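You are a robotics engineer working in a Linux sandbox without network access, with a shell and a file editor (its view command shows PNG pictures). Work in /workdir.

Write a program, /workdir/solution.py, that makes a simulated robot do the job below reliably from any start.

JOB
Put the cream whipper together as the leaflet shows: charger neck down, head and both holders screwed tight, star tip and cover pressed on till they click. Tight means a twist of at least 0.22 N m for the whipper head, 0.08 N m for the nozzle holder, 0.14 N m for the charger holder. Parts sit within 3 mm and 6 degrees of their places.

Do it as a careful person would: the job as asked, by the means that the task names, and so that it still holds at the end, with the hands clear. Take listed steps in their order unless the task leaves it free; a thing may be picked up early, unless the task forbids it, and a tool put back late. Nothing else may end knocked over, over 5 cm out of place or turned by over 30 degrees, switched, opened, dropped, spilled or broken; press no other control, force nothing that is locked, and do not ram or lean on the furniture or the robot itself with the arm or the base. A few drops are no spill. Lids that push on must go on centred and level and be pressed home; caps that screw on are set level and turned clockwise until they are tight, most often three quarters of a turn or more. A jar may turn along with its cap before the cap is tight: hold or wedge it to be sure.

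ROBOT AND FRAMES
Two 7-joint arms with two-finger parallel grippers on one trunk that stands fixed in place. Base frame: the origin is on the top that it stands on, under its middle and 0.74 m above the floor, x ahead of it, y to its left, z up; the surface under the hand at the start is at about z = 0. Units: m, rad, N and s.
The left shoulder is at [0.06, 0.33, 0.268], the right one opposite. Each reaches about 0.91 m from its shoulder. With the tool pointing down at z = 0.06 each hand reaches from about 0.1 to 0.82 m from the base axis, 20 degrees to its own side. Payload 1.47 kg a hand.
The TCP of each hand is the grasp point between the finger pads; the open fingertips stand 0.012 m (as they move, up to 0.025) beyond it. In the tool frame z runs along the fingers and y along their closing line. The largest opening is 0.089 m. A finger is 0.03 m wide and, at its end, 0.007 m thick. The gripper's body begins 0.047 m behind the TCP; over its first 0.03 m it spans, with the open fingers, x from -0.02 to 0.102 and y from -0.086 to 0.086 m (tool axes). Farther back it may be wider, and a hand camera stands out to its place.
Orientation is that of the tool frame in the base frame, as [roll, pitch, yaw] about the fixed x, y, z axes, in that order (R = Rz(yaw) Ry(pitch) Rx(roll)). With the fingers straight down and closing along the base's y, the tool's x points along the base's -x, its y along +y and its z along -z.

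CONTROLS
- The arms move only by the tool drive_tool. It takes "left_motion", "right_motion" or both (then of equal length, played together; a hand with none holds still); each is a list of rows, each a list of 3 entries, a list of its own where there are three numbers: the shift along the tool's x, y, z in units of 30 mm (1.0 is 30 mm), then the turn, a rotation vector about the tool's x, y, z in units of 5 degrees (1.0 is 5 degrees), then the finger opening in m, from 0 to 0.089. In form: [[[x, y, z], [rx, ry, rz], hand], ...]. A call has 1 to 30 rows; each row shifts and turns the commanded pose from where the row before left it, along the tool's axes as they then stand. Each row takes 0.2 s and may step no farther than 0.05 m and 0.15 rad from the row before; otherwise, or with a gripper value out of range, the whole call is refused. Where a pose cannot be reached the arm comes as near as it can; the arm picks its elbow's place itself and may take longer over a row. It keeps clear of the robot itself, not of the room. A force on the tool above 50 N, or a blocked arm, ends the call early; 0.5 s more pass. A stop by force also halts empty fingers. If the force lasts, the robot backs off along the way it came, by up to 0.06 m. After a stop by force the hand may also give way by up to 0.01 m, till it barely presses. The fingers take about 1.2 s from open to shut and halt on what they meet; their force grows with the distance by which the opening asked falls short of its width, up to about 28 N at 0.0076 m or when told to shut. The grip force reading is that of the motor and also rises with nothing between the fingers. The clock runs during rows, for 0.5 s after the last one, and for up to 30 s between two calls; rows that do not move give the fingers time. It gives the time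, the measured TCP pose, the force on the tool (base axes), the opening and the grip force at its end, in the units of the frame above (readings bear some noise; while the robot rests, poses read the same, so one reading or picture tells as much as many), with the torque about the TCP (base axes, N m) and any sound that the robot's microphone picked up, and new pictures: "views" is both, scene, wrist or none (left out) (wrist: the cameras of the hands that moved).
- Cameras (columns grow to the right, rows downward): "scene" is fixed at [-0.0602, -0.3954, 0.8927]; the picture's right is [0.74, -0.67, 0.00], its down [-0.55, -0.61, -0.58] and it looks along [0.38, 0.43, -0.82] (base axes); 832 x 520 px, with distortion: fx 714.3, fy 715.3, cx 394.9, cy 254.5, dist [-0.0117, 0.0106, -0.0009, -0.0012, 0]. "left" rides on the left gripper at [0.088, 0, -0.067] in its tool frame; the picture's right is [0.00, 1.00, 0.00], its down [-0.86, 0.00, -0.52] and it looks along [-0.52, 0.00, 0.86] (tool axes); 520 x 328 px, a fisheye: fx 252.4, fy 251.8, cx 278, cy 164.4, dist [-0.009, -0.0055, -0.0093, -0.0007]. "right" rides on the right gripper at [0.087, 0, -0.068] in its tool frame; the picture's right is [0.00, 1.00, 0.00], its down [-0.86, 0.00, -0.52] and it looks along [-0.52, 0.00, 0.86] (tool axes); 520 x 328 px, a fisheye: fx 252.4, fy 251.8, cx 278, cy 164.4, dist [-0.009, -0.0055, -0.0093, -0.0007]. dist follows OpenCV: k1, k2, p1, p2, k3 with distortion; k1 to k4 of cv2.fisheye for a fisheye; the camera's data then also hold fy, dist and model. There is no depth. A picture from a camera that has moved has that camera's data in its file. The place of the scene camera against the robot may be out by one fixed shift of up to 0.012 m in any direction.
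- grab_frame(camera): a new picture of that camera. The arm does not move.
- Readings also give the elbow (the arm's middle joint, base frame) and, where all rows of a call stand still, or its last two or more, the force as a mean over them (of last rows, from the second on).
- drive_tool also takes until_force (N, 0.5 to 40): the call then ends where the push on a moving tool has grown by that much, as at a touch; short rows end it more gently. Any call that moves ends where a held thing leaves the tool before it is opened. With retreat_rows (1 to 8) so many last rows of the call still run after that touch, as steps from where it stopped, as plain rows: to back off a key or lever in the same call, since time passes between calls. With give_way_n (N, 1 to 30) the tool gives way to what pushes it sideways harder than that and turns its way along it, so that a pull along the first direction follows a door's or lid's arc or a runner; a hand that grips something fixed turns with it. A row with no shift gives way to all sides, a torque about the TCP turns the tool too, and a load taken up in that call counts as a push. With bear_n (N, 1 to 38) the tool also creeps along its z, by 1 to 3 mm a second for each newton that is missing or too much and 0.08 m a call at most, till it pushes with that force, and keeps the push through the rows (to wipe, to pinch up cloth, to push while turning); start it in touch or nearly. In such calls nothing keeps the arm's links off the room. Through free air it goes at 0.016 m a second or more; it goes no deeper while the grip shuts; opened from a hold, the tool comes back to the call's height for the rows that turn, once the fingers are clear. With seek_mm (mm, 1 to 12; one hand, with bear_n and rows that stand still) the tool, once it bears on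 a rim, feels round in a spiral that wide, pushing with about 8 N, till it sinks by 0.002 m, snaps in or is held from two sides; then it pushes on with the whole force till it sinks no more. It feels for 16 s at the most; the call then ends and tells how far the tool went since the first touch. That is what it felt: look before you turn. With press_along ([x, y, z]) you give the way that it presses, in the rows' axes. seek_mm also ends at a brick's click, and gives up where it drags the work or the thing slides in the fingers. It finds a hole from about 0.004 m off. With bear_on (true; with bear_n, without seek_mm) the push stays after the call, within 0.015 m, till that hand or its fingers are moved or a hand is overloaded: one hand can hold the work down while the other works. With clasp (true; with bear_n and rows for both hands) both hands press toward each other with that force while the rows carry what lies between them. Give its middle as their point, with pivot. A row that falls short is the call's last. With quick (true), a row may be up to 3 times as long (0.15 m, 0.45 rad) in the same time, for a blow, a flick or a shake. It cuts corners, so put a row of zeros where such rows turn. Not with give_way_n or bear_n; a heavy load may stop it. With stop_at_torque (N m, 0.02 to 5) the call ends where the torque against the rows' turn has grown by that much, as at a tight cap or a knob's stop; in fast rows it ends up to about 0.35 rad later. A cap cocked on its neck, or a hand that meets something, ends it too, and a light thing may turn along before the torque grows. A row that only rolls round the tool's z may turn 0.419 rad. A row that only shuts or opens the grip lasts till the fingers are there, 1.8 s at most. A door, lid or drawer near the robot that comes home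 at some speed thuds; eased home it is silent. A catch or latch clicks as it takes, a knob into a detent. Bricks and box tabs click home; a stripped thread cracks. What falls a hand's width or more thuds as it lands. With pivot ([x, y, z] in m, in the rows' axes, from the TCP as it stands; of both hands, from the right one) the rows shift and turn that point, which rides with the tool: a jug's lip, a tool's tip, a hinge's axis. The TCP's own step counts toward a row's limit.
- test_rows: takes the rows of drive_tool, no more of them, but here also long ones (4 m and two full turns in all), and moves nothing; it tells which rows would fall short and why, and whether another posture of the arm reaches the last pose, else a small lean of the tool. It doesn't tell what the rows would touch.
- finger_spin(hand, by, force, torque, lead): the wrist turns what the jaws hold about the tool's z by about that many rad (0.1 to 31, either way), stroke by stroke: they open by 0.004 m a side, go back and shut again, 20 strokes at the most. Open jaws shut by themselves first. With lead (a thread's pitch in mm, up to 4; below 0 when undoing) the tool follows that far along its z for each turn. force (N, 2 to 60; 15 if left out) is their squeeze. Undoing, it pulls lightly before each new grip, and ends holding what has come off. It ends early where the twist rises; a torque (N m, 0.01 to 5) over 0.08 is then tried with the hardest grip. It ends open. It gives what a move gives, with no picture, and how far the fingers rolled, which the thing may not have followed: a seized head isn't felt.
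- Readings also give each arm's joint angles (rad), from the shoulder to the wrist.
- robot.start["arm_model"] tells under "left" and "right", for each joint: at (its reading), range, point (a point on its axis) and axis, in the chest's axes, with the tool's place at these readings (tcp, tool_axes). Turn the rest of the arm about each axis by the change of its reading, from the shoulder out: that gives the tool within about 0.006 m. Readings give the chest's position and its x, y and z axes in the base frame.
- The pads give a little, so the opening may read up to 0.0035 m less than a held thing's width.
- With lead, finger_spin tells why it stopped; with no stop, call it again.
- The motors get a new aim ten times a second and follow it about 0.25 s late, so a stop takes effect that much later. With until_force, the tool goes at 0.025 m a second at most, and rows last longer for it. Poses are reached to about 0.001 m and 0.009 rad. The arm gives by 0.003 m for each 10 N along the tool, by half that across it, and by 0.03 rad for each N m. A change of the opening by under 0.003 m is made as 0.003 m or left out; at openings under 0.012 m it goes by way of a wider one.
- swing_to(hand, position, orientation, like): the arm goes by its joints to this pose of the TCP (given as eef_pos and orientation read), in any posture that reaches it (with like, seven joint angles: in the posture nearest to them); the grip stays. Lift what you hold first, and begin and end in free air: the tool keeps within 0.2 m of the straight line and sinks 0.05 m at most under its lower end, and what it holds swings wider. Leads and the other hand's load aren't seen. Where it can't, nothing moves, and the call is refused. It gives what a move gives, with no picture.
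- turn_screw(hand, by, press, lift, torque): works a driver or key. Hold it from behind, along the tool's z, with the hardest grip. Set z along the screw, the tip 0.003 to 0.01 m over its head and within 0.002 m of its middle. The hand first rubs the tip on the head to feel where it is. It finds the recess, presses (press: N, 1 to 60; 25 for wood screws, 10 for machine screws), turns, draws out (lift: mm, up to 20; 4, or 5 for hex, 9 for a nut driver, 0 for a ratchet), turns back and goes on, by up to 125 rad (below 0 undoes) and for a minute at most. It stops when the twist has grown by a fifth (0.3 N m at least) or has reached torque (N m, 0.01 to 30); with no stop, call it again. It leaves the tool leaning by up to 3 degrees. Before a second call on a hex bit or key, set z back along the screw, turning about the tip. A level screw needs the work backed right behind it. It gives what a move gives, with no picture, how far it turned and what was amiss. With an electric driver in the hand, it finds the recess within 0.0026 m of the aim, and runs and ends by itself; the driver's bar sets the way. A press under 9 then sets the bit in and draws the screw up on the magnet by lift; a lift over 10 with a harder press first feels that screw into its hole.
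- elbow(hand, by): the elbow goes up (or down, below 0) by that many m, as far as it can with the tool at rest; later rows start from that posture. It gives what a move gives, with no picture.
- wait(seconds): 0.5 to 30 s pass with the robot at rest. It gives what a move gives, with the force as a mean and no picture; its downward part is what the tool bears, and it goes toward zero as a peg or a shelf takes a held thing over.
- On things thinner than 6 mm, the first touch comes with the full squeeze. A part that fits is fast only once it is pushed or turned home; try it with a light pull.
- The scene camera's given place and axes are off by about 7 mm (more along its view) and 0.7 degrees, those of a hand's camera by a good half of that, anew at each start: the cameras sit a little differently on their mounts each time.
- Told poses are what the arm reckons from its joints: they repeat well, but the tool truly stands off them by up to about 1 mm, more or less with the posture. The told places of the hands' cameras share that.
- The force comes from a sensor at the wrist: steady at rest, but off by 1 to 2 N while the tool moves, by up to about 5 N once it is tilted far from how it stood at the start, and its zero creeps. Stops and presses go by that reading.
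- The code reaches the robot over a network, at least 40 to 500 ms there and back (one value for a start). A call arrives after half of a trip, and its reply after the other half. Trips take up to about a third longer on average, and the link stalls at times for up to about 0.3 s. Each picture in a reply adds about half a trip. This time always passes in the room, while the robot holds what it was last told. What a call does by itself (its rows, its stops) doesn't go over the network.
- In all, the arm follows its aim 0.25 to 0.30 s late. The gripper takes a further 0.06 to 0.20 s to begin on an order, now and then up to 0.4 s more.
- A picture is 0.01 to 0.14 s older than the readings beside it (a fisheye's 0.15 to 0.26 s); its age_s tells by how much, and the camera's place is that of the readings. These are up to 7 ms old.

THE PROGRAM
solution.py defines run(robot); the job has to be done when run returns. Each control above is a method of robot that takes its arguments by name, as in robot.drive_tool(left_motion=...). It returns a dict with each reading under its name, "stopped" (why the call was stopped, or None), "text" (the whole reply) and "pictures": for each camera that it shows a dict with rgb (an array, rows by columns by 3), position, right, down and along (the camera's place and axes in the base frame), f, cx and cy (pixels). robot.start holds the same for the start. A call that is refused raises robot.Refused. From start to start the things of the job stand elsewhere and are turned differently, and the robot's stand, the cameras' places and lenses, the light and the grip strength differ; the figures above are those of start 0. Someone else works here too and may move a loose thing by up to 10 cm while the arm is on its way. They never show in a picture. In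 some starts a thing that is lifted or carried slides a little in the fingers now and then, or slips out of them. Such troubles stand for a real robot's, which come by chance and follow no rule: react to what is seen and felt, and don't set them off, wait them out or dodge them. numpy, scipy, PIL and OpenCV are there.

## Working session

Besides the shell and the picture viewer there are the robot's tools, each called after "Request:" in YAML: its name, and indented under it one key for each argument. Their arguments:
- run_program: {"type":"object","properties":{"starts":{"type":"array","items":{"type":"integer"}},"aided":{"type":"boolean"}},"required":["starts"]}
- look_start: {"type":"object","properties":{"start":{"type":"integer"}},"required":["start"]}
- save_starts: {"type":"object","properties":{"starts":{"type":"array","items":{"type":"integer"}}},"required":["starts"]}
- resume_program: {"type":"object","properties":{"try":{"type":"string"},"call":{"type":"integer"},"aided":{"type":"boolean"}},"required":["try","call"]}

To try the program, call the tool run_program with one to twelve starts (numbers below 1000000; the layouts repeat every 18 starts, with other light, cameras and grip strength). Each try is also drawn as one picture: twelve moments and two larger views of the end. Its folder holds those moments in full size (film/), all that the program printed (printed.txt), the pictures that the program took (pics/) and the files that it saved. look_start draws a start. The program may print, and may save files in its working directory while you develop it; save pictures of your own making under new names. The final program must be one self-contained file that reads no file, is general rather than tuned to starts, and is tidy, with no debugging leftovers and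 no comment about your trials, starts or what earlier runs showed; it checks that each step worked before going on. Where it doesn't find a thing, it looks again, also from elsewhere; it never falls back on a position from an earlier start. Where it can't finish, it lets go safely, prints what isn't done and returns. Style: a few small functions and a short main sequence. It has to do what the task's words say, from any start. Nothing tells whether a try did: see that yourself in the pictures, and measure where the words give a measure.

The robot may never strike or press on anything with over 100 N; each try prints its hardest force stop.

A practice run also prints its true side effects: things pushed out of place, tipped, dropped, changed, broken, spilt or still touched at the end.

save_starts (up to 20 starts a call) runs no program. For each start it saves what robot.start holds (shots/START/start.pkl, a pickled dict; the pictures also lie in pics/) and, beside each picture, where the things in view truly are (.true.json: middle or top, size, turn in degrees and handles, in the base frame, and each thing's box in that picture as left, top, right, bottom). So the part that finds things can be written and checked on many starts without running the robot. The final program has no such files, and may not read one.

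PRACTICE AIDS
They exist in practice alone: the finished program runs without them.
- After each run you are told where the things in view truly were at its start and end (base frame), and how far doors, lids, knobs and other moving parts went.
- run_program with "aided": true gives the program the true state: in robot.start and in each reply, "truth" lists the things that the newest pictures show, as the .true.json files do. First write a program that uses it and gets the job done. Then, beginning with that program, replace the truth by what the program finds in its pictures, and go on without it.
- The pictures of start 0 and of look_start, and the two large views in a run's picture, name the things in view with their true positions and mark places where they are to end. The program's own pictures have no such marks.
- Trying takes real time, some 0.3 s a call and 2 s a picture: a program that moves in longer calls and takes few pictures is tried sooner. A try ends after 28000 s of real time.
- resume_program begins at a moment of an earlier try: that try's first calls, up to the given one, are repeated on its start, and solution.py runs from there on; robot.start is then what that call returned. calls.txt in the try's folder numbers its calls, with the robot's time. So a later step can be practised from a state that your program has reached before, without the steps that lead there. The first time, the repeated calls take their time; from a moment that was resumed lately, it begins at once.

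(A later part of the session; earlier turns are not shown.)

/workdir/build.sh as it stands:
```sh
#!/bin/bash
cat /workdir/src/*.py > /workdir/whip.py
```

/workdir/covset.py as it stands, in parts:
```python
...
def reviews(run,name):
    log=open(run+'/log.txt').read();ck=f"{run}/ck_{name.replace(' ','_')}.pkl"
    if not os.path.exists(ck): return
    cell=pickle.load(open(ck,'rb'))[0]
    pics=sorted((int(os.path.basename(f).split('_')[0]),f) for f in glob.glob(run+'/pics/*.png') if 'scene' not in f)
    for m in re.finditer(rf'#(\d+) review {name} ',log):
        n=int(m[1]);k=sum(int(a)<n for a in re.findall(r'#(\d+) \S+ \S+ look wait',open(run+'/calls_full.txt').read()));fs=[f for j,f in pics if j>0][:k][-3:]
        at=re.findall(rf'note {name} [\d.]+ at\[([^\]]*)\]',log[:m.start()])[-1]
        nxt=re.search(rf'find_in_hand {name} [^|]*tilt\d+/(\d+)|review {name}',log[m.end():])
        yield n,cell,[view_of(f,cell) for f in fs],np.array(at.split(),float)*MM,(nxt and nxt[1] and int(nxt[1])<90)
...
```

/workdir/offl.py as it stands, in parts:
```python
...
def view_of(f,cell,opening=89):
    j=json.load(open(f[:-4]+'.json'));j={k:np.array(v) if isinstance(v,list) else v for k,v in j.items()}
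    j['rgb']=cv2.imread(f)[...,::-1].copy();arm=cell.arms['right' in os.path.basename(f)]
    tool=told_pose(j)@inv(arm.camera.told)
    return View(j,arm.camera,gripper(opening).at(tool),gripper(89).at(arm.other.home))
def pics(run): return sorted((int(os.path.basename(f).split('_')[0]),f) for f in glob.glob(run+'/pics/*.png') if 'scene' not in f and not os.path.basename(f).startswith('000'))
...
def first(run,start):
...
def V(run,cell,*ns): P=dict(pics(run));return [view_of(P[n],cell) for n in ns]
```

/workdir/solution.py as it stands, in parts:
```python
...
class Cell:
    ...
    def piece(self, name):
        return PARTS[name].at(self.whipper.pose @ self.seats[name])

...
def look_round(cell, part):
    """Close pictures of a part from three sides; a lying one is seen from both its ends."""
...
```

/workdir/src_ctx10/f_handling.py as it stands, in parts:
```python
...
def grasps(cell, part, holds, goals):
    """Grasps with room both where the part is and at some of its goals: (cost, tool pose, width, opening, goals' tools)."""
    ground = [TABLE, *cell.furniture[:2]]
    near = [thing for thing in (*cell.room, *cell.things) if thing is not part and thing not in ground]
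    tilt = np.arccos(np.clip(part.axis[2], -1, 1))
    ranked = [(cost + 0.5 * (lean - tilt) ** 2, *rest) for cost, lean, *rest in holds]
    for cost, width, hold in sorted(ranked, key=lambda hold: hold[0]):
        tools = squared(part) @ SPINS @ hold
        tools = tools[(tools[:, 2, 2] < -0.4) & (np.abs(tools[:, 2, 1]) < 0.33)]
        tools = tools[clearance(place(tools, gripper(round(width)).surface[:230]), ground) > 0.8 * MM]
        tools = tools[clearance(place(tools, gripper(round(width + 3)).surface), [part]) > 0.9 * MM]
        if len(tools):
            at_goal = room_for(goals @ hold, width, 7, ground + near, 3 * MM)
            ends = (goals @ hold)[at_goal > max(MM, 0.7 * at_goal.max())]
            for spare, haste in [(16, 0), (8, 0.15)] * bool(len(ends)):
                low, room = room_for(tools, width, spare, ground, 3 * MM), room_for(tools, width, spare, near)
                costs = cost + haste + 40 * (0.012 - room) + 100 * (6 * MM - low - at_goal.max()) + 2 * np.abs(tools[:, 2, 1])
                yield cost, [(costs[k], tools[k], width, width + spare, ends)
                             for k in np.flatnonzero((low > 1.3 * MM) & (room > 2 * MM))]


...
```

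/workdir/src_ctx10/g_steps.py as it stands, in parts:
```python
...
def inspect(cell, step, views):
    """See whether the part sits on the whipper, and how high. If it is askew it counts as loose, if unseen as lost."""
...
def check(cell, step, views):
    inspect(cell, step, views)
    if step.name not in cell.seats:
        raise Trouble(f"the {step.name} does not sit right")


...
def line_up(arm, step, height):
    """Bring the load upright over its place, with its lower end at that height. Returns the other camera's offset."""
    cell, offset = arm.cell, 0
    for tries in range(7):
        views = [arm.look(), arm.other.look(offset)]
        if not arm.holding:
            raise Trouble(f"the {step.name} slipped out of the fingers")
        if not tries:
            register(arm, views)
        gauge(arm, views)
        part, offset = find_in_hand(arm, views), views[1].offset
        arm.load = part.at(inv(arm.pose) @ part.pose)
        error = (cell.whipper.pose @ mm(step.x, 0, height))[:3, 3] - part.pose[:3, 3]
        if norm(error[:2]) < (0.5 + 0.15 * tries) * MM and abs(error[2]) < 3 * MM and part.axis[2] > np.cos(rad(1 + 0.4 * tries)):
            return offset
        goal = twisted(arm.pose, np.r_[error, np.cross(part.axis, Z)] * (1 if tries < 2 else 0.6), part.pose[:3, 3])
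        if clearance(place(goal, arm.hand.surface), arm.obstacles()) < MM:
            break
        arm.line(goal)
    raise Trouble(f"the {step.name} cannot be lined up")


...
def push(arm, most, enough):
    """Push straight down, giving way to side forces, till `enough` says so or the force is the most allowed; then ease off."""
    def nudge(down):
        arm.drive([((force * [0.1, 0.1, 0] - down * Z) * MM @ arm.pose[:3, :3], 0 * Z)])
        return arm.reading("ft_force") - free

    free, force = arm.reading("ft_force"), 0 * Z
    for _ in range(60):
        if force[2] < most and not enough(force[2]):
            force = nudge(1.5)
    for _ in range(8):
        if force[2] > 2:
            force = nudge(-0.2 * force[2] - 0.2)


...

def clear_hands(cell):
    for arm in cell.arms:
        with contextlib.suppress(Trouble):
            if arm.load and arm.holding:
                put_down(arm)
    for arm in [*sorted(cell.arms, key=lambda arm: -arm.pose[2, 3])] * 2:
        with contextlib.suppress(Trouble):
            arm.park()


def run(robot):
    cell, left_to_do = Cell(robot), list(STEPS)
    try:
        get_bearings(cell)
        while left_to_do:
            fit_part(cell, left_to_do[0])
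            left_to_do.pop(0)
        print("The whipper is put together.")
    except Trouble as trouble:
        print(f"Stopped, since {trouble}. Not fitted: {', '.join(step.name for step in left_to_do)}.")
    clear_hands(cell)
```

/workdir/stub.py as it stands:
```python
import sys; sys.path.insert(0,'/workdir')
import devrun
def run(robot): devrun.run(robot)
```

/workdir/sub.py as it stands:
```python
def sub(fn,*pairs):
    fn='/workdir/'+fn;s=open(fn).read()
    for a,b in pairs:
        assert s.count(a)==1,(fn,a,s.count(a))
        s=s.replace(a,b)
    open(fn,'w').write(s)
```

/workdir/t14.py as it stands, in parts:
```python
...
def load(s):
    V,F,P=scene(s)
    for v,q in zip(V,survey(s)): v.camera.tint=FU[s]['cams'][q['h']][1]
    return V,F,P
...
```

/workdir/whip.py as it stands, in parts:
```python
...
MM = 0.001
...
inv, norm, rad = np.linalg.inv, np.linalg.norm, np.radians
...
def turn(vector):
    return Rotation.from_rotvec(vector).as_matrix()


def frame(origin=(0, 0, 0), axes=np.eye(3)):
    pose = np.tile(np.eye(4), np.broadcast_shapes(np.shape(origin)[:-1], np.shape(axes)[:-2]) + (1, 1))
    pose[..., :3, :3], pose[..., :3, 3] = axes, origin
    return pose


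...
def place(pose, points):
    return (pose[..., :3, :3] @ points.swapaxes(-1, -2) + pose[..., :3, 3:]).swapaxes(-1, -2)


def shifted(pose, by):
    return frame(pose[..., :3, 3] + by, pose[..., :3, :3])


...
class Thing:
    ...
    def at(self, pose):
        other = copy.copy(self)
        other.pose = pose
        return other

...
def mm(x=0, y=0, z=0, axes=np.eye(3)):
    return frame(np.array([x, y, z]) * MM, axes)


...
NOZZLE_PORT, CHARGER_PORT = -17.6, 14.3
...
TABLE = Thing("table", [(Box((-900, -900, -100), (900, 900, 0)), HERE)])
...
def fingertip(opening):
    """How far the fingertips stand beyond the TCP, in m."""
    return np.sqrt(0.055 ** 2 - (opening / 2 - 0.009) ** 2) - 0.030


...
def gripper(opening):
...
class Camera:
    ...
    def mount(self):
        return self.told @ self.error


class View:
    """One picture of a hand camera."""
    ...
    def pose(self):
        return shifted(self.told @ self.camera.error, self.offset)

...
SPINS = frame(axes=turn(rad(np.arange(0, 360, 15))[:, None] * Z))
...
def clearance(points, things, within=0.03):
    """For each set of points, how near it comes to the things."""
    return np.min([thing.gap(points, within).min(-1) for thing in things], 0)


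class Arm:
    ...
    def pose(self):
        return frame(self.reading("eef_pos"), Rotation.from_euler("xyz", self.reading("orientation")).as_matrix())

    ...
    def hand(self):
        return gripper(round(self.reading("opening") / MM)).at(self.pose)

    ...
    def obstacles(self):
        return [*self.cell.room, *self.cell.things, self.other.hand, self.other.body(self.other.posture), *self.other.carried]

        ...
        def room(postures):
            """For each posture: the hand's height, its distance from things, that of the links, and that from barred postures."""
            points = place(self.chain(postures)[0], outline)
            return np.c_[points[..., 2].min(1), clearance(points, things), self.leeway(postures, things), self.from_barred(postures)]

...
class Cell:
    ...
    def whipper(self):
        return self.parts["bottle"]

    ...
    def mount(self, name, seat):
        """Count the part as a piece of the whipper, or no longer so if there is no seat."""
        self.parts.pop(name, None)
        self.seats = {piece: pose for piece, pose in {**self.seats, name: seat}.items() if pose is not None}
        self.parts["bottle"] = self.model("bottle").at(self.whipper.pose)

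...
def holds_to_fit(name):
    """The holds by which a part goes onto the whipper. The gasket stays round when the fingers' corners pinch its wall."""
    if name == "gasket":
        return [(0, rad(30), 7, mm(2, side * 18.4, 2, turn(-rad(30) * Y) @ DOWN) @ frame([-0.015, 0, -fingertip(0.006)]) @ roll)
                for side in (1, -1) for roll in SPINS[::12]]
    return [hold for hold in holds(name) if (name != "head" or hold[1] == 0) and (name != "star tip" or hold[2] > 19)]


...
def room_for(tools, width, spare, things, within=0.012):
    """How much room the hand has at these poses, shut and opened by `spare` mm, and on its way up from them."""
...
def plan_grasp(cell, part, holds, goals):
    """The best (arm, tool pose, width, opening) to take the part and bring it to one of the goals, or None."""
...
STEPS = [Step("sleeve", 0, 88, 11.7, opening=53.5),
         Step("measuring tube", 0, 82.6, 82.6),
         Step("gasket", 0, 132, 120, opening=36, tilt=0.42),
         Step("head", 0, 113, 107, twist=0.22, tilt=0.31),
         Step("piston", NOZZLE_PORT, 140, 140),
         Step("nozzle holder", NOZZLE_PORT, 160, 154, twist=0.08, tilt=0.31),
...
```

View /workdir/v/s.png

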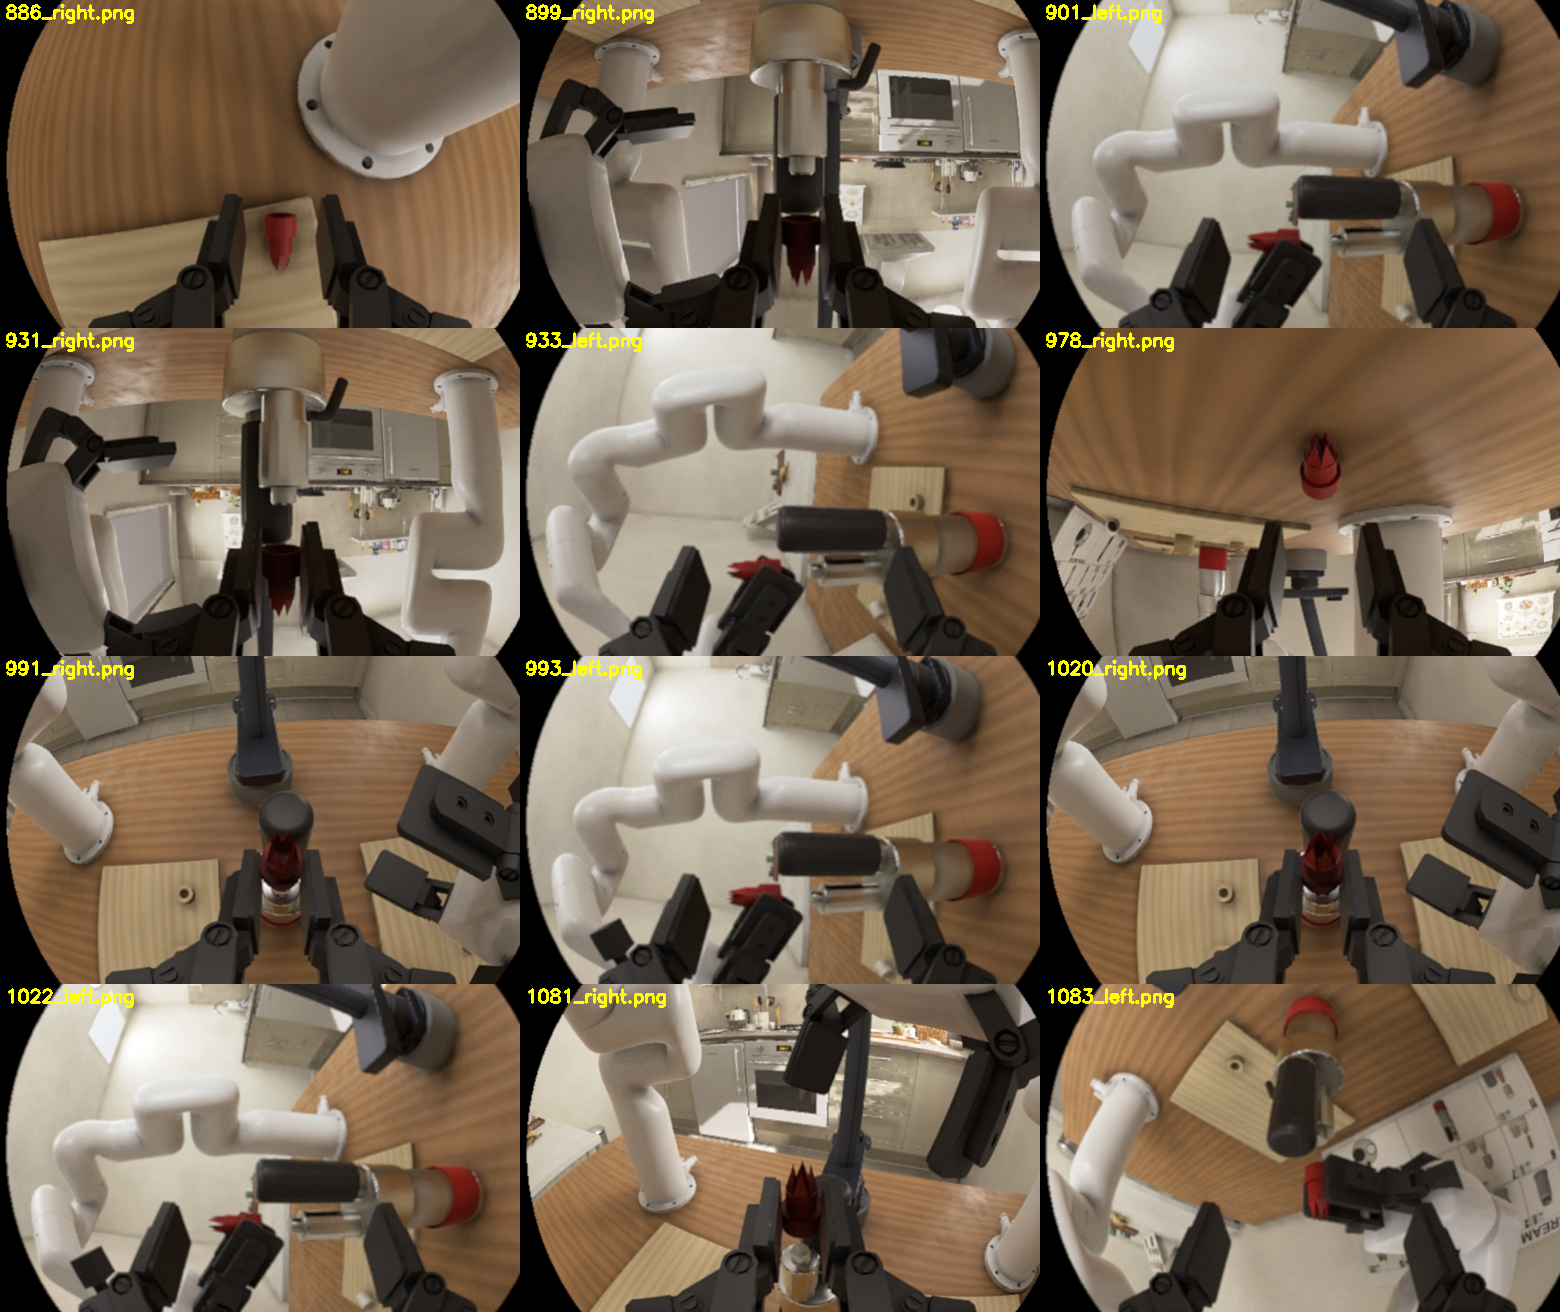

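```bash
cd /workdir && cat > t41.py <<'EOF'
from offl import *
run='runs/052_start1005';cell=first(run,1005)
for s in STEPS[:8]: cell.mount(s.name,mm(s.x,0,s.seat))
cell.whipper.pose=frame([0.2035,0.008,0],turn(rad(169)*Z))
for a,b in ((899,901),(931,933),(991,993),(1020,1022),(1081,1083)):
    va,vb=V(run,cell,a,b);hand=gripper(19).at(va.hand.pose)
    for dz in (0,-15,-20):
        pts=place(shifted(hand.pose,dz*MM*Z),hand.surface)
        print(a,dz,{t.name:round(clearance(pts,[t])*1e3,1) for t in (cell.whipper,vb.hand,*cell.room[1:3],cell.furniture[2])})
    print('  ',va.hand.pose[:3,3]*1e3,va.hand.pose[:3,2],vb.hand.pose[:3,3]*1e3,vb.hand.pose[:3,2])
EOF
python3 t41.py | sed 's/np.float64//g' | tail -20
```

```text
899 0 {'whipper': (11.5), 'hand': (25.7), 'trunk': (30.0), 'walls': (30.0), 'leaflet': (30.0)}
899 -15 {'whipper': (1.1), 'hand': (27.5), 'trunk': (30.0), 'walls': (30.0), 'leaflet': (30.0)}
899 -20 {'whipper': (-0.4), 'hand': (28.5), 'trunk': (30.0), 'walls': (30.0), 'leaflet': (30.0)}
   [242.7   0.7 225.3] [-0.9  0.1 -0.5] [221.1  70.3 215.3] [-0.7 -0.7 -0.1]
931 0 {'whipper': (9.8), 'hand': (25.1), 'trunk': (30.0), 'walls': (30.0), 'leaflet': (30.0)}
931 -15 {'whipper': (0.4), 'hand': (27.0), 'trunk': (30.0), 'walls': (30.0), 'leaflet': (30.0)}
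931 -20 {'whipper': (-0.8), 'hand': (27.9), 'trunk': (30.0), 'walls': (30.0), 'leaflet': (30.0)}
   [241.5   6.8 224. ] [-0.9 -0.1 -0.5] [204.3  68.1 214.4] [-0.5 -0.9 -0.1]
991 0 {'whipper': (11.3), 'hand': (23.7), 'trunk': (30.0), 'walls': (30.0), 'leaflet': (30.0)}
991 -15 {'whipper': (1.1), 'hand': (25.5), 'trunk': (30.0), 'walls': (30.0), 'leaflet': (30.0)}
991 -20 {'whipper': (-0.4), 'hand': (26.4), 'trunk': (30.0), 'walls': (30.0), 'leaflet': (30.0)}
   [241.6   2.4 225.5] [-0.9  0.1 -0.5] [220.2  70.8 215.2] [-0.7 -0.7 -0.1]
1020 0 {'whipper': (9.6), 'hand': (23.1), 'trunk': (30.0), 'walls': (30.0), 'leaflet': (30.0)}
1020 -15 {'whipper': (-0.2), 'hand': (25.0), 'trunk': (30.0), 'walls': (30.0), 'leaflet': (30.0)}
1020 -20 {'whipper': (-1.4), 'hand': (26.0), 'trunk': (30.0), 'walls': (30.0), 'leaflet': (30.0)}
   [241.3   1.3 224.3] [-0.9  0.1 -0.5] [223.2  70.5 214.8] [-0.7 -0.7 -0.1]
1081 0 {'whipper': (10.1), 'hand': (30.0), 'trunk': (30.0), 'walls': (30.0), 'leaflet': (30.0)}
1081 -15 {'whipper': (9.5), 'hand': (30.0), 'trunk': (30.0), 'walls': (30.0), 'leaflet': (30.0)}
1081 -20 {'whipper': (4.8), 'hand': (30.0), 'trunk': (30.0), 'walls': (30.0), 'leaflet': (30.0)}
   [241.4  11.7 229.9] [-1.  -0.3 -0. ] [193.7  27.7 276.9] [ 0.3 -0.3 -0.9]
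```

```bash
cd /workdir && cat > t42.py <<'EOF'
from offl import *
import time
src=open('whip.py').read()
def test(cell,name,tag):
    step=next(s for s in STEPS if s.name==name);goals=cell.whipper.pose@mm(step.x,0,step.rest)@SPINS;part=cell.parts[name];t=time.time()
    r=W.plan_grasp(cell,part,holds_to_fit(name),goals)
    if not r: return print(tag,'none')
    hold=inv(part.pose)@r[1];h=hold@frame(fingertip(r[2]*MM)*Z)
    room=room_for(goals@hold,r[2],7,[cell.whipper],6*MM).max();low=room_for(r[1][None],r[2],r[3]-r[2],[TABLE,*cell.furniture[:2]],6*MM)[0]
    print(tag,r[0].side,f'lean{np.degrees(np.arccos(-h[2,2].clip(-1,1))):.0f} z{h[2,3]*1e3:.0f} r{norm(h[:2,3])*1e3:.0f} goal{room*1e3:.1f} low{low*1e3:.1f} cpu{time.time()-t:.0f}',flush=True)
name=sys.argv[1]
run='runs/052_start1005';cell=first(run,1005)
for s in STEPS[:[s.name for s in STEPS].index(name)]: cell.mount(s.name,mm(s.x,0,s.seat))
cell.whipper.pose=frame([0.2035,0.008,0],turn(rad(169)*Z));test(cell,name,'1005')
for run in sorted(glob.glob('runs/050_start*')):
    cell=pickle.load(open(f"{run}/ck_{name.replace(' ','_')}.pkl",'rb'))[0];test(cell,name,run[-2:])
EOF
python3 t42.py "star tip" > o1.txt & python3 t42.py cover > o2.txt; wait; paste o1.txt o2.txt
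```

```text
1005 none	1005 none
20 right lean90 z11 r3 goal2.4 low5.1 cpu1	20 right lean90 z21 r6 goal3.1 low2.8 cpu0
21 left lean90 z11 r3 goal2.4 low5.1 cpu1	21 left lean90 z17 r6 goal2.9 low4.8 cpu0
22 left lean90 z13 r6 goal4.2 low2.2 cpu0	22 right lean90 z19 r3 goal2.8 low2.2 cpu13
23 right lean105 z15 r0 goal3.9 low4.4 cpu5	23 left lean75 z23 r6 goal3.1 low1.5 cpu0
24 left lean90 z11 r3 goal2.4 low5.2 cpu0	24 right lean90 z17 r6 goal2.9 low5.0 cpu0
25 right lean120 z15 r3 goal2.2 low2.3 cpu6	25 left lean75 z21 r6 goal3.1 low2.5 cpu0
28 left lean90 z11 r3 goal2.4 low4.9 cpu0	28 right lean75 z15 r3 goal2.0 low3.0 cpu6
32 right lean90 z13 r3 goal4.0 low3.9 cpu3	32 right lean120 z17 r3 goal1.7 low2.0 cpu4
33 right lean60 z-1 r0 goal1.0 low1.9 cpu2	33 right lean90 z17 r6 goal2.9 low5.5 cpu0
34 right lean90 z11 r3 goal2.4 low4.1 cpu0	34 none
```

```bash
cd /workdir && sed -i "s/^run='runs\/052_start1005';cell=first(run,1005)/run='runs\/052_start1005';cell=first(run,1005);front=cell.furniture[2].pose;cell.room=[TABLE,TRUNK,WALLS.at(frame(front[:3,3]*[1,1,0],axes_from(Z,front[:3,0])))]/" t42.py && (for n in sleeve "measuring tube" head piston; do python3 t42.py "$n" | sed 's/.*goal\([0-9.]*\).*/\1/' | tr '\n' ' '; echo $n; done > o1.txt & for n in "nozzle holder" charger "charger holder"; do python3 t42.py "$n" | sed 's/.*goal\([0-9.]*\).*/\1/' | tr '\n' ' '; echo $n; done > o2.txt; wait); cat o1.txt o2.txt;  python3 t42.py "star tip" | head -1
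```

```text
1.6 2.8 2.8 2.8 2.8 2.8 2.8 2.8 2.8 3.6 2.8 sleeve
4.5 4.0 4.5 22 none 4.0 3.0 3.0 4.5 3.0 4.5 3.4 measuring tube
6.0 6.0 6.0 6.0 6.0 6.0 6.0 6.0 6.0 6.0 6.0 head
6.0 6.0 6.0 6.0 6.0 6.0 6.0 6.0 6.0 5.9 6.0 piston
3.2 3.2 3.2 3.2 3.2 3.2 3.0 3.2 6.0 nozzle holder
6.0 6.0 6.0 6.0 6.0 6.0 6.0 6.0 6.0 6.0 6.0 charger
6.0 6.0 6.0 6.0 6.0 6.0 3.1 6.0 6.0 6.0 6.0 charger holder
1005 right lean60 z-1 r0 goal1.0 low1.6 cpu3Traceback (most recent call last):
  File "/workdir/t42.py", line 16, in <module>
    cell=pickle.load(open(f"{run}/ck_{name.replace(' ','_')}.pkl",'rb'))[0];test(cell,name,run[-2:])
                                                                            ~~~~^^^^^^^^^^^^^^^^^^^^
  File "/workdir/t42.py", line 5, in test
    step=next(s for s in STEPS if s.name==name);goals=cell.whipper.pose@mm(step.x,0,step.rest)@SPINS;part=cell.parts[name];t=time.time()
                                                                                                          ~~~~~~~~~~^^^^^^
KeyError: 'nozzle holder'
Traceback (most recent call last):
  File "/workdir/t42.py", line 16, in <module>
    cell=pickle.load(open(f"{run}/ck_{name.replace(' ','_')}.pkl",'rb'))[0];test(cell,name,run[-2:])
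                                                                            ~~~~^^^^^^^^^^^^^^^^^^^^
  File "/workdir/t42.py", line 10, in test
    print(tag,r[0].side,f'lean{np.degrees(np.arccos(-h[2,2].clip(-1,1))):.0f} z{h[2,3]*1e3:.0f} r{norm(h[:2,3])*1e3:.0f} goal{room*1e3:.1f} low{low*1e3:.1f} cpu{time.time()-t:.0f}',flush=True)
    ~~~~~^^^^^^^^^^^^^^^^^^^^^^^^^^^^^^^^^^^^^^^^^^^^^^^^^^^^^^^^^^^^^^^^^^^^^^^^^^^^^^^^^^^^^^^^^^^^^^^^^^^^^^^^^^^^^^^^^^^^^^^^^^^^^^^^^^^^^^^^^^^^^^^^^^^^^^^^^^^^^^^^^^^^^^^^^^^^^^^^^^^^^^^
BrokenPipeError: [Errno 32] Broken pipe
Exception ignored on flushing sys.stdout:
BrokenPipeError: [Errno 32] Broken pipe
```

```bash
cd /workdir && python3 - <<'EOF'
from sub import sub
sub('src/f_handling.py',('at_goal > max(MM, 0.7 * at_goal.max())','at_goal > max(1.4 * MM, 0.7 * at_goal.max())'))
sub('src/g_steps.py',('if clearance(place(goal, arm.hand.surface), arm.obstacles()) < MM:','if clearance(place(goal, arm.hand.surface), arm.obstacles()) < 0:'),
('if force[2] < most and not enough(force[2]):','if max(force[2], norm(force) - 5) < most and not enough(force[2]):'))
EOF
./build.sh; cat > t43.py <<'EOF'
from offl import *
of=W.fit
def f(views,loose,*a,**k):
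    r=of(views,loose,*a,**k)
    if len(loose)==2: th=list(loose);print('  score',np.round(r,2).tolist(),(inv(th[1].pose)@th[0].pose)[:3,3]*1e3,end=' ')
    return r
W.fit=f
cell=pickle.load(open('runs/050_start25/ck_charger.pkl','rb'))[0]
vs=[View(l,c,gripper(89).at(h),gripper(89).at(mm(0,0,2000))) for l,c,h in pickle.load(open('runs/055_start25/views.pkl','rb'))]
for v in (vs[:3],vs[3:]):
    c=copy.deepcopy(cell);W.inspect(c,STEPS[0],v);print('sunk','sleeve' in c.seats)
for run in sorted(glob.glob('runs/050_start*')):
    cell=pickle.load(open(f'{run}/ck_cover.pkl','rb'))[0];cell.mount('cover',mm(NOZZLE_PORT,0,196))
    v=[view_of(f,cell) for n,f in pics(run)[-3:]]
    W.inspect(cell,STEPS[0],v);print(run[-2:],'sleeve' in cell.seats)
EOF
python3 t43.py
```

```text
  score [0.55, 0.49] [ 4.2  6.7 11.8] sunk False
  score [0.33, 0.47] [-1.2  0.4 94.9] sunk False
  score [0.63, 0.45] [ 1.8  2.1 15.1] 20 True
  score [0.7, 0.53] [-0.6 -0.4 11.1] 21 True
  score [0.79, 0.58] [0.7 1.  8.6] 22 True
  score [0.73, 0.57] [-0.3  0.7 11.6] 23 True
  score [0.65, 0.49] [-1.   0.1 12.3] 24 True
  score [0.54, 0.6] [ 4.   6.7 10.6] 25 False
  score [0.7, 0.51] [ 0.2 -0.2 11.4] 28 True
  score [0.66, 0.51] [ 0.6 -1.2 11.2] 32 True
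  score [0.66, 0.48] [-0.7  0.4 11.9] 33 True
  score [0.72, 0.57] [-0.4  0.4 10.2] 34 True
```

```bash
cd /workdir && python3 - <<'EOF'
from sub import sub
sub('src/g_steps.py',('''def clear_hands(cell):''','''def last_look(cell):
    """See that the work on the other parts has left the sleeve, which nothing locks, in its place."""
    check(cell, STEPS[0], look_round(cell, cell.piece("cover")))


def clear_hands(cell):'''),
('''        print("The whipper is put together.")''','''        last_look(cell)
        print("The whipper is put together.")'''),
('''Not fitted: {', '.join(step.name for step in left_to_do)}.")''','''Still to be fitted: {', '.join(step.name for step in left_to_do) or 'nothing else'}.")'''))
EOF
./build.sh && cp stub.py solution.py && python3 -c "import whip"
```

```text
(no output)
```

Request:
run_program:
  starts: [1004,1005,1006,1008,2001,2002,2003,2004,2005,2006,2007,2008]
  aided: true

```text
start 1004: the program ran to its end; ended at 1835 s after 1054 calls; force stops 0; side effects: none; picture: runs/068_start1004/film.png
truly, at the start (base frame, m): whipper bottle middle [0.332, -0.131, 0.059], turned -103.0 degrees; grip sleeve middle [0.249, 0.029, 0.032], turned -155.0 degrees; measuring tube middle [0.268, 0.17, 0.034], turned -143.0 degrees; gasket middle [0.418, 0.136, 0.022], turned 89.0 degrees; valve piston middle [0.44, -0.235, 0.028], turned 125.0 degrees; cream charger middle [0.389, -0.208, 0.033], turned 3.0 degrees; whipper head middle [0.463, 0.055, 0.038], turned 4.0 degrees; nozzle holder middle [0.27, -0.304, 0.021], turned -117.0 degrees; charger holder middle [0.466, -0.308, 0.024], turned 28.0 degrees; star tip middle [0.543, -0.348, 0.008], turned 178.0 degrees; tip cover middle [0.506, -0.197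, 0.015], turned 64.0 degrees; drying board middle [0.363, 0.087, 0.012], turned -91.0 degrees; drying board middle [0.365, -0.32, 0.019], turned -90.0 degrees; leaflet middle [0.632, -0.108, 0.133], turned -90.0 degrees
truly, at the end (base frame, m): whipper bottle middle [0.331, -0.13, 0.059], turned -105.0 degrees; grip sleeve middle [0.331, -0.13, 0.034], turned -126.0 degrees; whipper head middle [0.341, -0.132, 0.135], turned -98.0 degrees; nozzle holder middle [0.333, -0.113, 0.173], turned 71.0 degrees; charger holder middle [0.329, -0.145, 0.182], turned -46.0 degrees; star tip middle [0.333, -0.113, 0.202], turned 131.0 degrees; tip cover middle [0.333, -0.113, 0.211], turned -52.0 degrees; drying board middle [0.365, -0.32, 0.019], turned -90.0 degrees

start 1005: the program ran to its end; ended at 2499 s after 1323 calls; force stops 0; side effects: none; picture: runs/068_start1005/film.png
truly, at the start (base frame, m): whipper bottle middle [0.206, 0.007, 0.059], turned -60.0 degrees; grip sleeve middle [0.118, 0.206, 0.029], turned -83.0 degrees; measuring tube middle [0.286, 0.364, 0.019], turned 156.0 degrees; gasket middle [0.32, 0.28, 0.022], turned 90.0 degrees; valve piston middle [0.267, -0.251, 0.028], turned -109.0 degrees; cream charger middle [0.306, -0.086, 0.042], turned 116.0 degrees; whipper head middle [0.376, 0.195, 0.038], turned 161.0 degrees; nozzle holder middle [0.339, -0.201, 0.02], turned 5.0 degrees; charger holder middle [0.133, -0.091, 0.024], turned -3.0 degrees; star tip middle [0.157, -0.245, 0.017], turned 168.0 degrees; tip cover middle [0.372, -0.163, 0.019], turned -25.0 degrees; leaflet middle [0.53, 0.03, 0.133], turned -90.0 degrees; drying board middle [0.265, 0.23, 0.012], turned -90.0 degrees; drying board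 middle [0.265, -0.17, 0.019], turned -90.0 degrees
truly, at the end (base frame, m): whipper bottle middle [0.25, 0.001, 0.059], turned -61.0 degrees; grip sleeve middle [0.25, 0.001, 0.034], turned -50.0 degrees; whipper head middle [0.249, -0.009, 0.135], turned 173.0 degrees; nozzle holder middle [0.267, -0.001, 0.173], turned -21.0 degrees; charger holder middle [0.235, 0.003, 0.182], turned -4.0 degrees; star tip middle [0.267, -0.001, 0.202], turned -107.0 degrees; tip cover middle [0.267, -0.001, 0.211], turned -12.0 degrees

start 1006: the program ran to its end; ended at 1706 s after 1020 calls; force stops 0; side effects: none; picture: runs/068_start1006/film.png
truly, at the start (base frame, m): whipper bottle middle [0.226, -0.05, 0.059], turned -88.0 degrees; grip sleeve middle [0.16, 0.119, 0.032], turned 140.0 degrees; measuring tube middle [0.157, 0.268, 0.034], turned -74.0 degrees; gasket middle [0.328, 0.205, 0.022], turned 84.0 degrees; valve piston middle [0.372, -0.182, 0.028], turned -98.0 degrees; cream charger middle [0.4, -0.314, 0.042], turned -39.0 degrees; whipper head middle [0.374, 0.084, 0.038], turned -20.0 degrees; nozzle holder middle [0.244, -0.196, 0.021], turned -14.0 degrees; charger holder middle [0.281, -0.082, 0.015], turned 98.0 degrees; star tip middle [0.321, -0.265, 0.017], turned 81.0 degrees; tip cover middle [0.403, -0.214, 0.019], turned -71.0 degrees; leaflet middle [0.53, -0.02, 0.133], turned -90.0 degrees; drying board middle [0.268, 0.161, 0.012], turned -96.0 degrees; drying board middle [0.271, -0.225, 0.019], turned -86.0 degrees
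truly, at the end (base frame, m): whipper bottle middle [0.226, -0.048, 0.059], turned -91.0 degrees; grip sleeve middle [0.226, -0.048, 0.034], turned 139.0 degrees; whipper head middle [0.236, -0.05, 0.135], turned -100.0 degrees; nozzle holder middle [0.229, -0.031, 0.173], turned 52.0 degrees; charger holder middle [0.224, -0.062, 0.182], turned -174.0 degrees; star tip middle [0.229, -0.031, 0.202], turned -51.0 degrees; tip cover middle [0.229, -0.031, 0.211], turned -111.0 degrees

start 1008: the program ran to its end; ended at 1593 s after 998 calls; force stops 0; side effects: none; picture: runs/068_start1008/film.png
truly, at the start (base frame, m): whipper bottle middle [0.305, -0.066, 0.059], turned -94.0 degrees; grip sleeve middle [0.246, 0.06, 0.032], turned 81.0 degrees; measuring tube middle [0.369, 0.275, 0.019], turned 159.0 degrees; gasket middle [0.42, 0.18, 0.022], turned 90.0 degrees; valve piston middle [0.225, -0.195, 0.028], turned 81.0 degrees; cream charger middle [0.449, -0.16, 0.033], turned -91.0 degrees; whipper head middle [0.411, 0.026, 0.038], turned -158.0 degrees; nozzle holder middle [0.484, -0.302, 0.021], turned 72.0 degrees; charger holder middle [0.24, -0.263, 0.024], turned -20.0 degrees; star tip middle [0.519, -0.246, 0.008], turned 33.0 degrees; tip cover middle [0.396, -0.278, 0.019], turned 141.0 degrees; drying board middle [0.358, -0.274, 0.019], turned -89.0 degrees; drying board middle [0.365, 0.13, 0.012], turned -90.0 degrees; leaflet middle [0.63, -0.07, 0.133], turned -90.0 degrees
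truly, at the end (base frame, m): whipper bottle middle [0.307, -0.067, 0.059], turned -97.0 degrees; grip sleeve middle [0.307, -0.067, 0.034], turned 80.0 degrees; whipper head middle [0.305, -0.078, 0.135], turned 170.0 degrees; nozzle holder middle [0.324, -0.071, 0.173], turned -35.0 degrees; charger holder middle [0.292, -0.065, 0.182], turned 5.0 degrees; star tip middle [0.324, -0.071, 0.202], turned 25.0 degrees; tip cover middle [0.324, -0.071, 0.211], turned -9.0 degrees; drying board middle [0.358, -0.274, 0.019], turned -89.0 degrees

start 2001: the program ran to its end; ended at 1848 s after 1025 calls; force stops 0; side effects: none; picture: runs/068_start2001/film.png
truly, at the start (base frame, m): whipper bottle middle [0.225, -0.106, 0.059], turned -76.0 degrees; grip sleeve middle [0.163, 0.103, 0.032], turned -2.0 degrees; measuring tube middle [0.237, 0.288, 0.019], turned -9.0 degrees; gasket middle [0.32, 0.18, 0.022], turned 90.0 degrees; valve piston middle [0.232, -0.356, 0.028], turned -177.0 degrees; cream charger middle [0.388, -0.264, 0.042], turned 178.0 degrees; whipper head middle [0.292, 0.023, 0.037], turned 8.0 degrees; nozzle holder middle [0.363, -0.359, 0.021], turned 122.0 degrees; charger holder middle [0.311, -0.316, 0.024], turned -122.0 degrees; star tip middle [0.258, -0.281, 0.017], turned 51.0 degrees; tip cover middle [0.361, -0.181, 0.019], turned 124.0 degrees; leaflet middle [0.529, -0.073, 0.133], turned -91.0 degrees; drying board middle [0.27, -0.27, 0.019], turned -92.0 degrees; drying board middle [0.265, 0.13, 0.012], turned -90.0 degrees
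truly, at the end (base frame, m): whipper bottle middle [0.227, -0.104, 0.059], turned -75.0 degrees; grip sleeve middle [0.226, -0.104, 0.034], turned 121.0 degrees; whipper head middle [0.236, -0.108, 0.135], turned -111.0 degrees; nozzle holder middle [0.233, -0.088, 0.173], turned 39.0 degrees; charger holder middle [0.221, -0.117, 0.182], turned 21.0 degrees; star tip middle [0.233, -0.088, 0.202], turned -62.0 degrees; tip cover middle [0.233, -0.088, 0.211], turned 46.0 degrees; drying board middle [0.27, -0.27, 0.019], turned -92.0 degrees

start 2002: the program ran to its end; ended at 1993 s after 1065 calls; force stops 0; side effects: none; picture: runs/068_start2002/film.png
truly, at the start (base frame, m): whipper bottle middle [0.213, 0.053, 0.059], turned -79.0 degrees; grip sleeve middle [0.222, 0.181, 0.032], turned 75.0 degrees; measuring tube middle [0.078, 0.223, 0.019], turned -84.0 degrees; gasket middle [0.32, 0.28, 0.022], turned 90.0 degrees; valve piston middle [0.405, -0.065, 0.019], turned 164.0 degrees; cream charger middle [0.249, -0.217, 0.042], turned -22.0 degrees; whipper head middle [0.318, 0.11, 0.033], turned -168.0 degrees; nozzle holder middle [0.352, -0.229, 0.021], turned -170.0 degrees; charger holder middle [0.323, -0.132, 0.024], turned 63.0 degrees; star tip middle [0.236, -0.12, 0.017], turned -24.0 degrees; tip cover middle [0.131, -0.108, 0.019], turned -95.0 degrees; leaflet middle [0.525, -0.003, 0.133], turned -90.0 degrees; drying board middle [0.265, 0.23, 0.012], turned -90.0 degrees; drying board middle [0.262, -0.135, 0.019], turned -90.0 degrees
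truly, at the end (base frame, m): whipper bottle middle [0.21, 0.056, 0.059], turned -85.0 degrees; grip sleeve middle [0.203, 0.058, 0.034], turned 72.0 degrees; whipper head middle [0.208, 0.046, 0.135], turned 167.0 degrees; nozzle holder middle [0.227, 0.052, 0.173], turned 23.0 degrees; charger holder middle [0.196, 0.059, 0.182], turned -4.0 degrees; star tip middle [0.227, 0.052, 0.202], turned -60.0 degrees; tip cover middle [0.227, 0.052, 0.211], turned 0.0 degrees

start 2003: the program ran to its end; ended at 1550 s after 1030 calls; force stops 0; side effects: none; picture: runs/068_start2003/film.png
truly, at the start (base frame, m): whipper bottle middle [0.266, -0.05, 0.059], turned -65.0 degrees; grip sleeve middle [0.168, 0.101, 0.028], turned 5.0 degrees; measuring tube middle [0.501, 0.26, 0.019], turned -67.0 degrees; gasket middle [0.37, 0.23, 0.022], turned 90.0 degrees; valve piston middle [0.457, -0.178, 0.019], turned 95.0 degrees; cream charger middle [0.411, -0.198, 0.042], turned -22.0 degrees; whipper head middle [0.271, 0.238, 0.038], turned 177.0 degrees; nozzle holder middle [0.195, -0.293, 0.021], turned -23.0 degrees; charger holder middle [0.264, -0.278, 0.024], turned -113.0 degrees; star tip middle [0.228, -0.159, 0.017], turned -147.0 degrees; tip cover middle [0.177, -0.221, 0.019], turned 49.0 degrees; drying board middle [0.297, -0.221, 0.019], turned -89.0 degrees; leaflet middle [0.58, -0.02, 0.133], turned -90.0 degrees; drying board middle [0.315, 0.18, 0.012], turned -90.0 degrees
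truly, at the end (base frame, m): whipper bottle middle [0.268, -0.052, 0.059], turned -67.0 degrees; grip sleeve middle [0.269, -0.052, 0.034], turned -14.0 degrees; whipper head middle [0.262, -0.06, 0.135], turned 142.0 degrees; nozzle holder middle [0.282, -0.062, 0.173], turned 25.0 degrees; charger holder middle [0.257, -0.043, 0.182], turned 19.0 degrees; star tip middle [0.282, -0.062, 0.202], turned -138.0 degrees; tip cover middle [0.282, -0.062, 0.211], turned -14.0 degrees

start 2004: the program ran to its end; ended at 1595 s after 912 calls; force stops 0; side effects: none; picture: runs/068_start2004/film.png
truly, at the start (base frame, m): whipper bottle middle [0.322, 0.07, 0.059], turned -91.0 degrees; grip sleeve middle [0.292, 0.208, 0.032], turned -88.0 degrees; measuring tube middle [0.342, 0.344, 0.034], turned 76.0 degrees; gasket middle [0.416, 0.334, 0.022], turned 91.0 degrees; valve piston middle [0.489, -0.036, 0.028], turned 22.0 degrees; cream charger middle [0.337, -0.044, 0.042], turned 1.0 degrees; whipper head middle [0.391, 0.23, 0.038], turned 22.0 degrees; nozzle holder middle [0.473, -0.102, 0.021], turned -2.0 degrees; charger holder middle [0.433, -0.213, 0.024], turned 153.0 degrees; star tip middle [0.3, -0.12, 0.017], turned -11.0 degrees; tip cover middle [0.318, -0.214, 0.019], turned 119.0 degrees; drying board middle [0.365, -0.12, 0.019], turned -90.0 degrees; drying board middle [0.362, 0.282, 0.012], turned -89.0 degrees; leaflet middle [0.627, 0.059, 0.133], turned -91.0 degrees
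truly, at the end (base frame, m): whipper bottle middle [0.321, 0.071, 0.059], turned -92.0 degrees; grip sleeve middle [0.321, 0.071, 0.034], turned -99.0 degrees; whipper head middle [0.314, 0.063, 0.135], turned 140.0 degrees; nozzle holder middle [0.335, 0.06, 0.173], turned -59.0 degrees; charger holder middle [0.31, 0.08, 0.182], turned -28.0 degrees; star tip middle [0.335, 0.06, 0.202], turned -179.0 degrees; tip cover middle [0.335, 0.06, 0.211], turned -56.0 degrees; drying board middle [0.362, 0.282, 0.012], turned -89.0 degrees

start 2005: the program ran to its end; ended at 3041 s after 1755 calls; force stops 1, the hardest at 151 N; side effects: none; picture: runs/068_start2005/film.png
truly, at the start (base frame, m): whipper bottle middle [0.33, 0.006, 0.059], turned -104.0 degrees; grip sleeve middle [0.246, 0.154, 0.03], turned 93.0 degrees; measuring tube middle [0.251, 0.297, 0.034], turned 58.0 degrees; gasket middle [0.436, 0.28, 0.022], turned 90.0 degrees; valve piston middle [0.319, -0.249, 0.028], turned 71.0 degrees; cream charger middle [0.387, -0.165, 0.042], turned -147.0 degrees; whipper head middle [0.356, 0.255, 0.038], turned 21.0 degrees; nozzle holder middle [0.318, -0.302, 0.011], turned 33.0 degrees; charger holder middle [0.344, -0.093, 0.024], turned -51.0 degrees; star tip middle [0.398, -0.049, 0.008], turned -97.0 degrees; tip cover middle [0.257, -0.154, 0.019], turned 39.0 degrees; drying board middle [0.381, 0.23, 0.012], turned -90.0 degrees; drying board middle [0.372, -0.17, 0.019], turned -90.0 degrees; leaflet middle [0.63, 0.03, 0.133], turned -90.0 degrees
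truly, at the end (base frame, m): whipper bottle middle [0.431, 0.073, 0.029], turned -17.0 degrees; grip sleeve middle [0.425, 0.05, 0.029], turned 163.0 degrees; measuring tube middle [0.426, 0.177, 0.028], turned 9.0 degrees; gasket middle [0.309, -0.026, 0.003], turned 54.0 degrees; valve piston middle [0.319, -0.249, 0.028], turned 71.0 degrees; cream charger middle [0.387, -0.165, 0.042], turned -147.0 degrees; whipper head middle [0.356, 0.256, 0.038], turned 21.0 degrees; nozzle holder middle [0.318, -0.302, 0.011], turned 33.0 degrees; charger holder middle [0.344, -0.093, 0.024], turned -51.0 degrees; star tip middle [0.398, -0.049, 0.008], turned -97.0 degrees; tip cover middle [0.257, -0.154, 0.019], turned 39.0 degrees

start 2006: the program ran to its end; ended at 1835 s after 1025 calls; force stops 0; side effects: none; picture: runs/068_start2006/film.png
truly, at the start (base frame, m): whipper bottle middle [0.263, 0.025, 0.059], turned -72.0 degrees; grip sleeve middle [0.284, 0.149, 0.032], turned 95.0 degrees; measuring tube middle [0.125, 0.15, 0.019], turned 61.0 degrees; gasket middle [0.37, 0.28, 0.022], turned 90.0 degrees; valve piston middle [0.361, -0.141, 0.028], turned 73.0 degrees; cream charger middle [0.454, -0.252, 0.033], turned -139.0 degrees; whipper head middle [0.421, 0.178, 0.038], turned 77.0 degrees; nozzle holder middle [0.419, -0.125, 0.02], turned -109.0 degrees; charger holder middle [0.206, -0.005, 0.015], turned -96.0 degrees; star tip middle [0.313, -0.269, 0.011], turned -137.0 degrees; tip cover middle [0.332, -0.057, 0.019], turned 176.0 degrees; drying board middle [0.315, 0.23, 0.012], turned -90.0 degrees; leaflet middle [0.58, 0.03, 0.133], turned -90.0 degrees; drying board middle [0.289, -0.155, 0.019],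 turned -85.0 degrees
truly, at the end (base frame, m): whipper bottle middle [0.268, 0.024, 0.059], turned -75.0 degrees; grip sleeve middle [0.268, 0.024, 0.034], turned 73.0 degrees; whipper head middle [0.265, 0.014, 0.135], turned 166.0 degrees; nozzle holder middle [0.285, 0.02, 0.173], turned -23.0 degrees; charger holder middle [0.254, 0.028, 0.182], turned -114.0 degrees; star tip middle [0.285, 0.02, 0.202], turned -139.0 degrees; tip cover middle [0.285, 0.02, 0.211], turned 34.0 degrees

start 2007: the program ran to its end; ended at 1558 s after 982 calls; force stops 0; side effects: none; picture: runs/068_start2007/film.png
truly, at the start (base frame, m): whipper bottle middle [0.21, 0.058, 0.059], turned -86.0 degrees; grip sleeve middle [0.115, 0.195, 0.028], turned -114.0 degrees; measuring tube middle [0.281, 0.435, 0.019], turned -1.0 degrees; gasket middle [0.32, 0.33, 0.022], turned 90.0 degrees; valve piston middle [0.207, -0.226, 0.028], turned 20.0 degrees; cream charger middle [0.372, -0.038, 0.042], turned 76.0 degrees; whipper head middle [0.359, 0.221, 0.038], turned -70.0 degrees; nozzle holder middle [0.464, -0.162, 0.011], turned -165.0 degrees; charger holder middle [0.155, -0.124, 0.024], turned -154.0 degrees; star tip middle [0.203, -0.109, 0.017], turned -18.0 degrees; tip cover middle [0.128, -0.187, 0.019], turned -32.0 degrees; leaflet middle [0.53, 0.086, 0.133], turned -90.0 degrees; drying board middle [0.258, -0.126, 0.019], turned -87.0 degrees; drying board middle [0.265, 0.28, 0.012], turned -90.0 degrees
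truly, at the end (base frame, m): whipper bottle middle [0.205, 0.059, 0.059], turned -88.0 degrees; grip sleeve middle [0.205, 0.06, 0.034], turned -157.0 degrees; whipper head middle [0.203, 0.049, 0.135], turned 169.0 degrees; nozzle holder middle [0.223, 0.056, 0.173], turned -100.0 degrees; charger holder middle [0.191, 0.062, 0.182], turned -35.0 degrees; star tip middle [0.223, 0.056, 0.202], turned -67.0 degrees; tip cover middle [0.223, 0.056, 0.211], turned 43.0 degrees; drying board middle [0.265, 0.28, 0.012], turned -90.0 degrees

start 2008: the program ran to its end; ended at 1561 s after 1058 calls; force stops 0; side effects: none; picture: runs/068_start2008/film.png
truly, at the start (base frame, m): whipper bottle middle [0.323, -0.015, 0.059], turned -78.0 degrees; grip sleeve middle [0.226, 0.088, 0.028], turned -59.0 degrees; measuring tube middle [0.357, 0.328, 0.019], turned 167.0 degrees; gasket middle [0.42, 0.23, 0.022], turned 90.0 degrees; valve piston middle [0.351, -0.194, 0.028], turned -98.0 degrees; cream charger middle [0.407, -0.204, 0.042], turned 134.0 degrees; whipper head middle [0.25, 0.22, 0.038], turned -108.0 degrees; nozzle holder middle [0.492, -0.176, 0.021], turned 171.0 degrees; charger holder middle [0.38, -0.31, 0.024], turned -30.0 degrees; star tip middle [0.404, -0.247, 0.017], turned -78.0 degrees; tip cover middle [0.534, -0.287, 0.01], turned 57.0 degrees; drying board middle [0.364, -0.215, 0.019], turned -86.0 degrees; leaflet middle [0.627, -0.027, 0.133], turned -89.0 degrees; drying board middle [0.365, 0.18, 0.012], turned -90.0 degrees
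truly, at the end (base frame, m): whipper bottle middle [0.322, -0.013, 0.059], turned -80.0 degrees; grip sleeve middle [0.321, -0.013, 0.034], turned -27.0 degrees; whipper head middle [0.317, -0.023, 0.135], turned 155.0 degrees; nozzle holder middle [0.337, -0.021, 0.173], turned 138.0 degrees; charger holder middle [0.308, -0.007, 0.182], turned -15.0 degrees; star tip middle [0.337, -0.021, 0.202], turned -156.0 degrees; tip cover middle [0.337, -0.021, 0.211], turned 39.0 degrees
```

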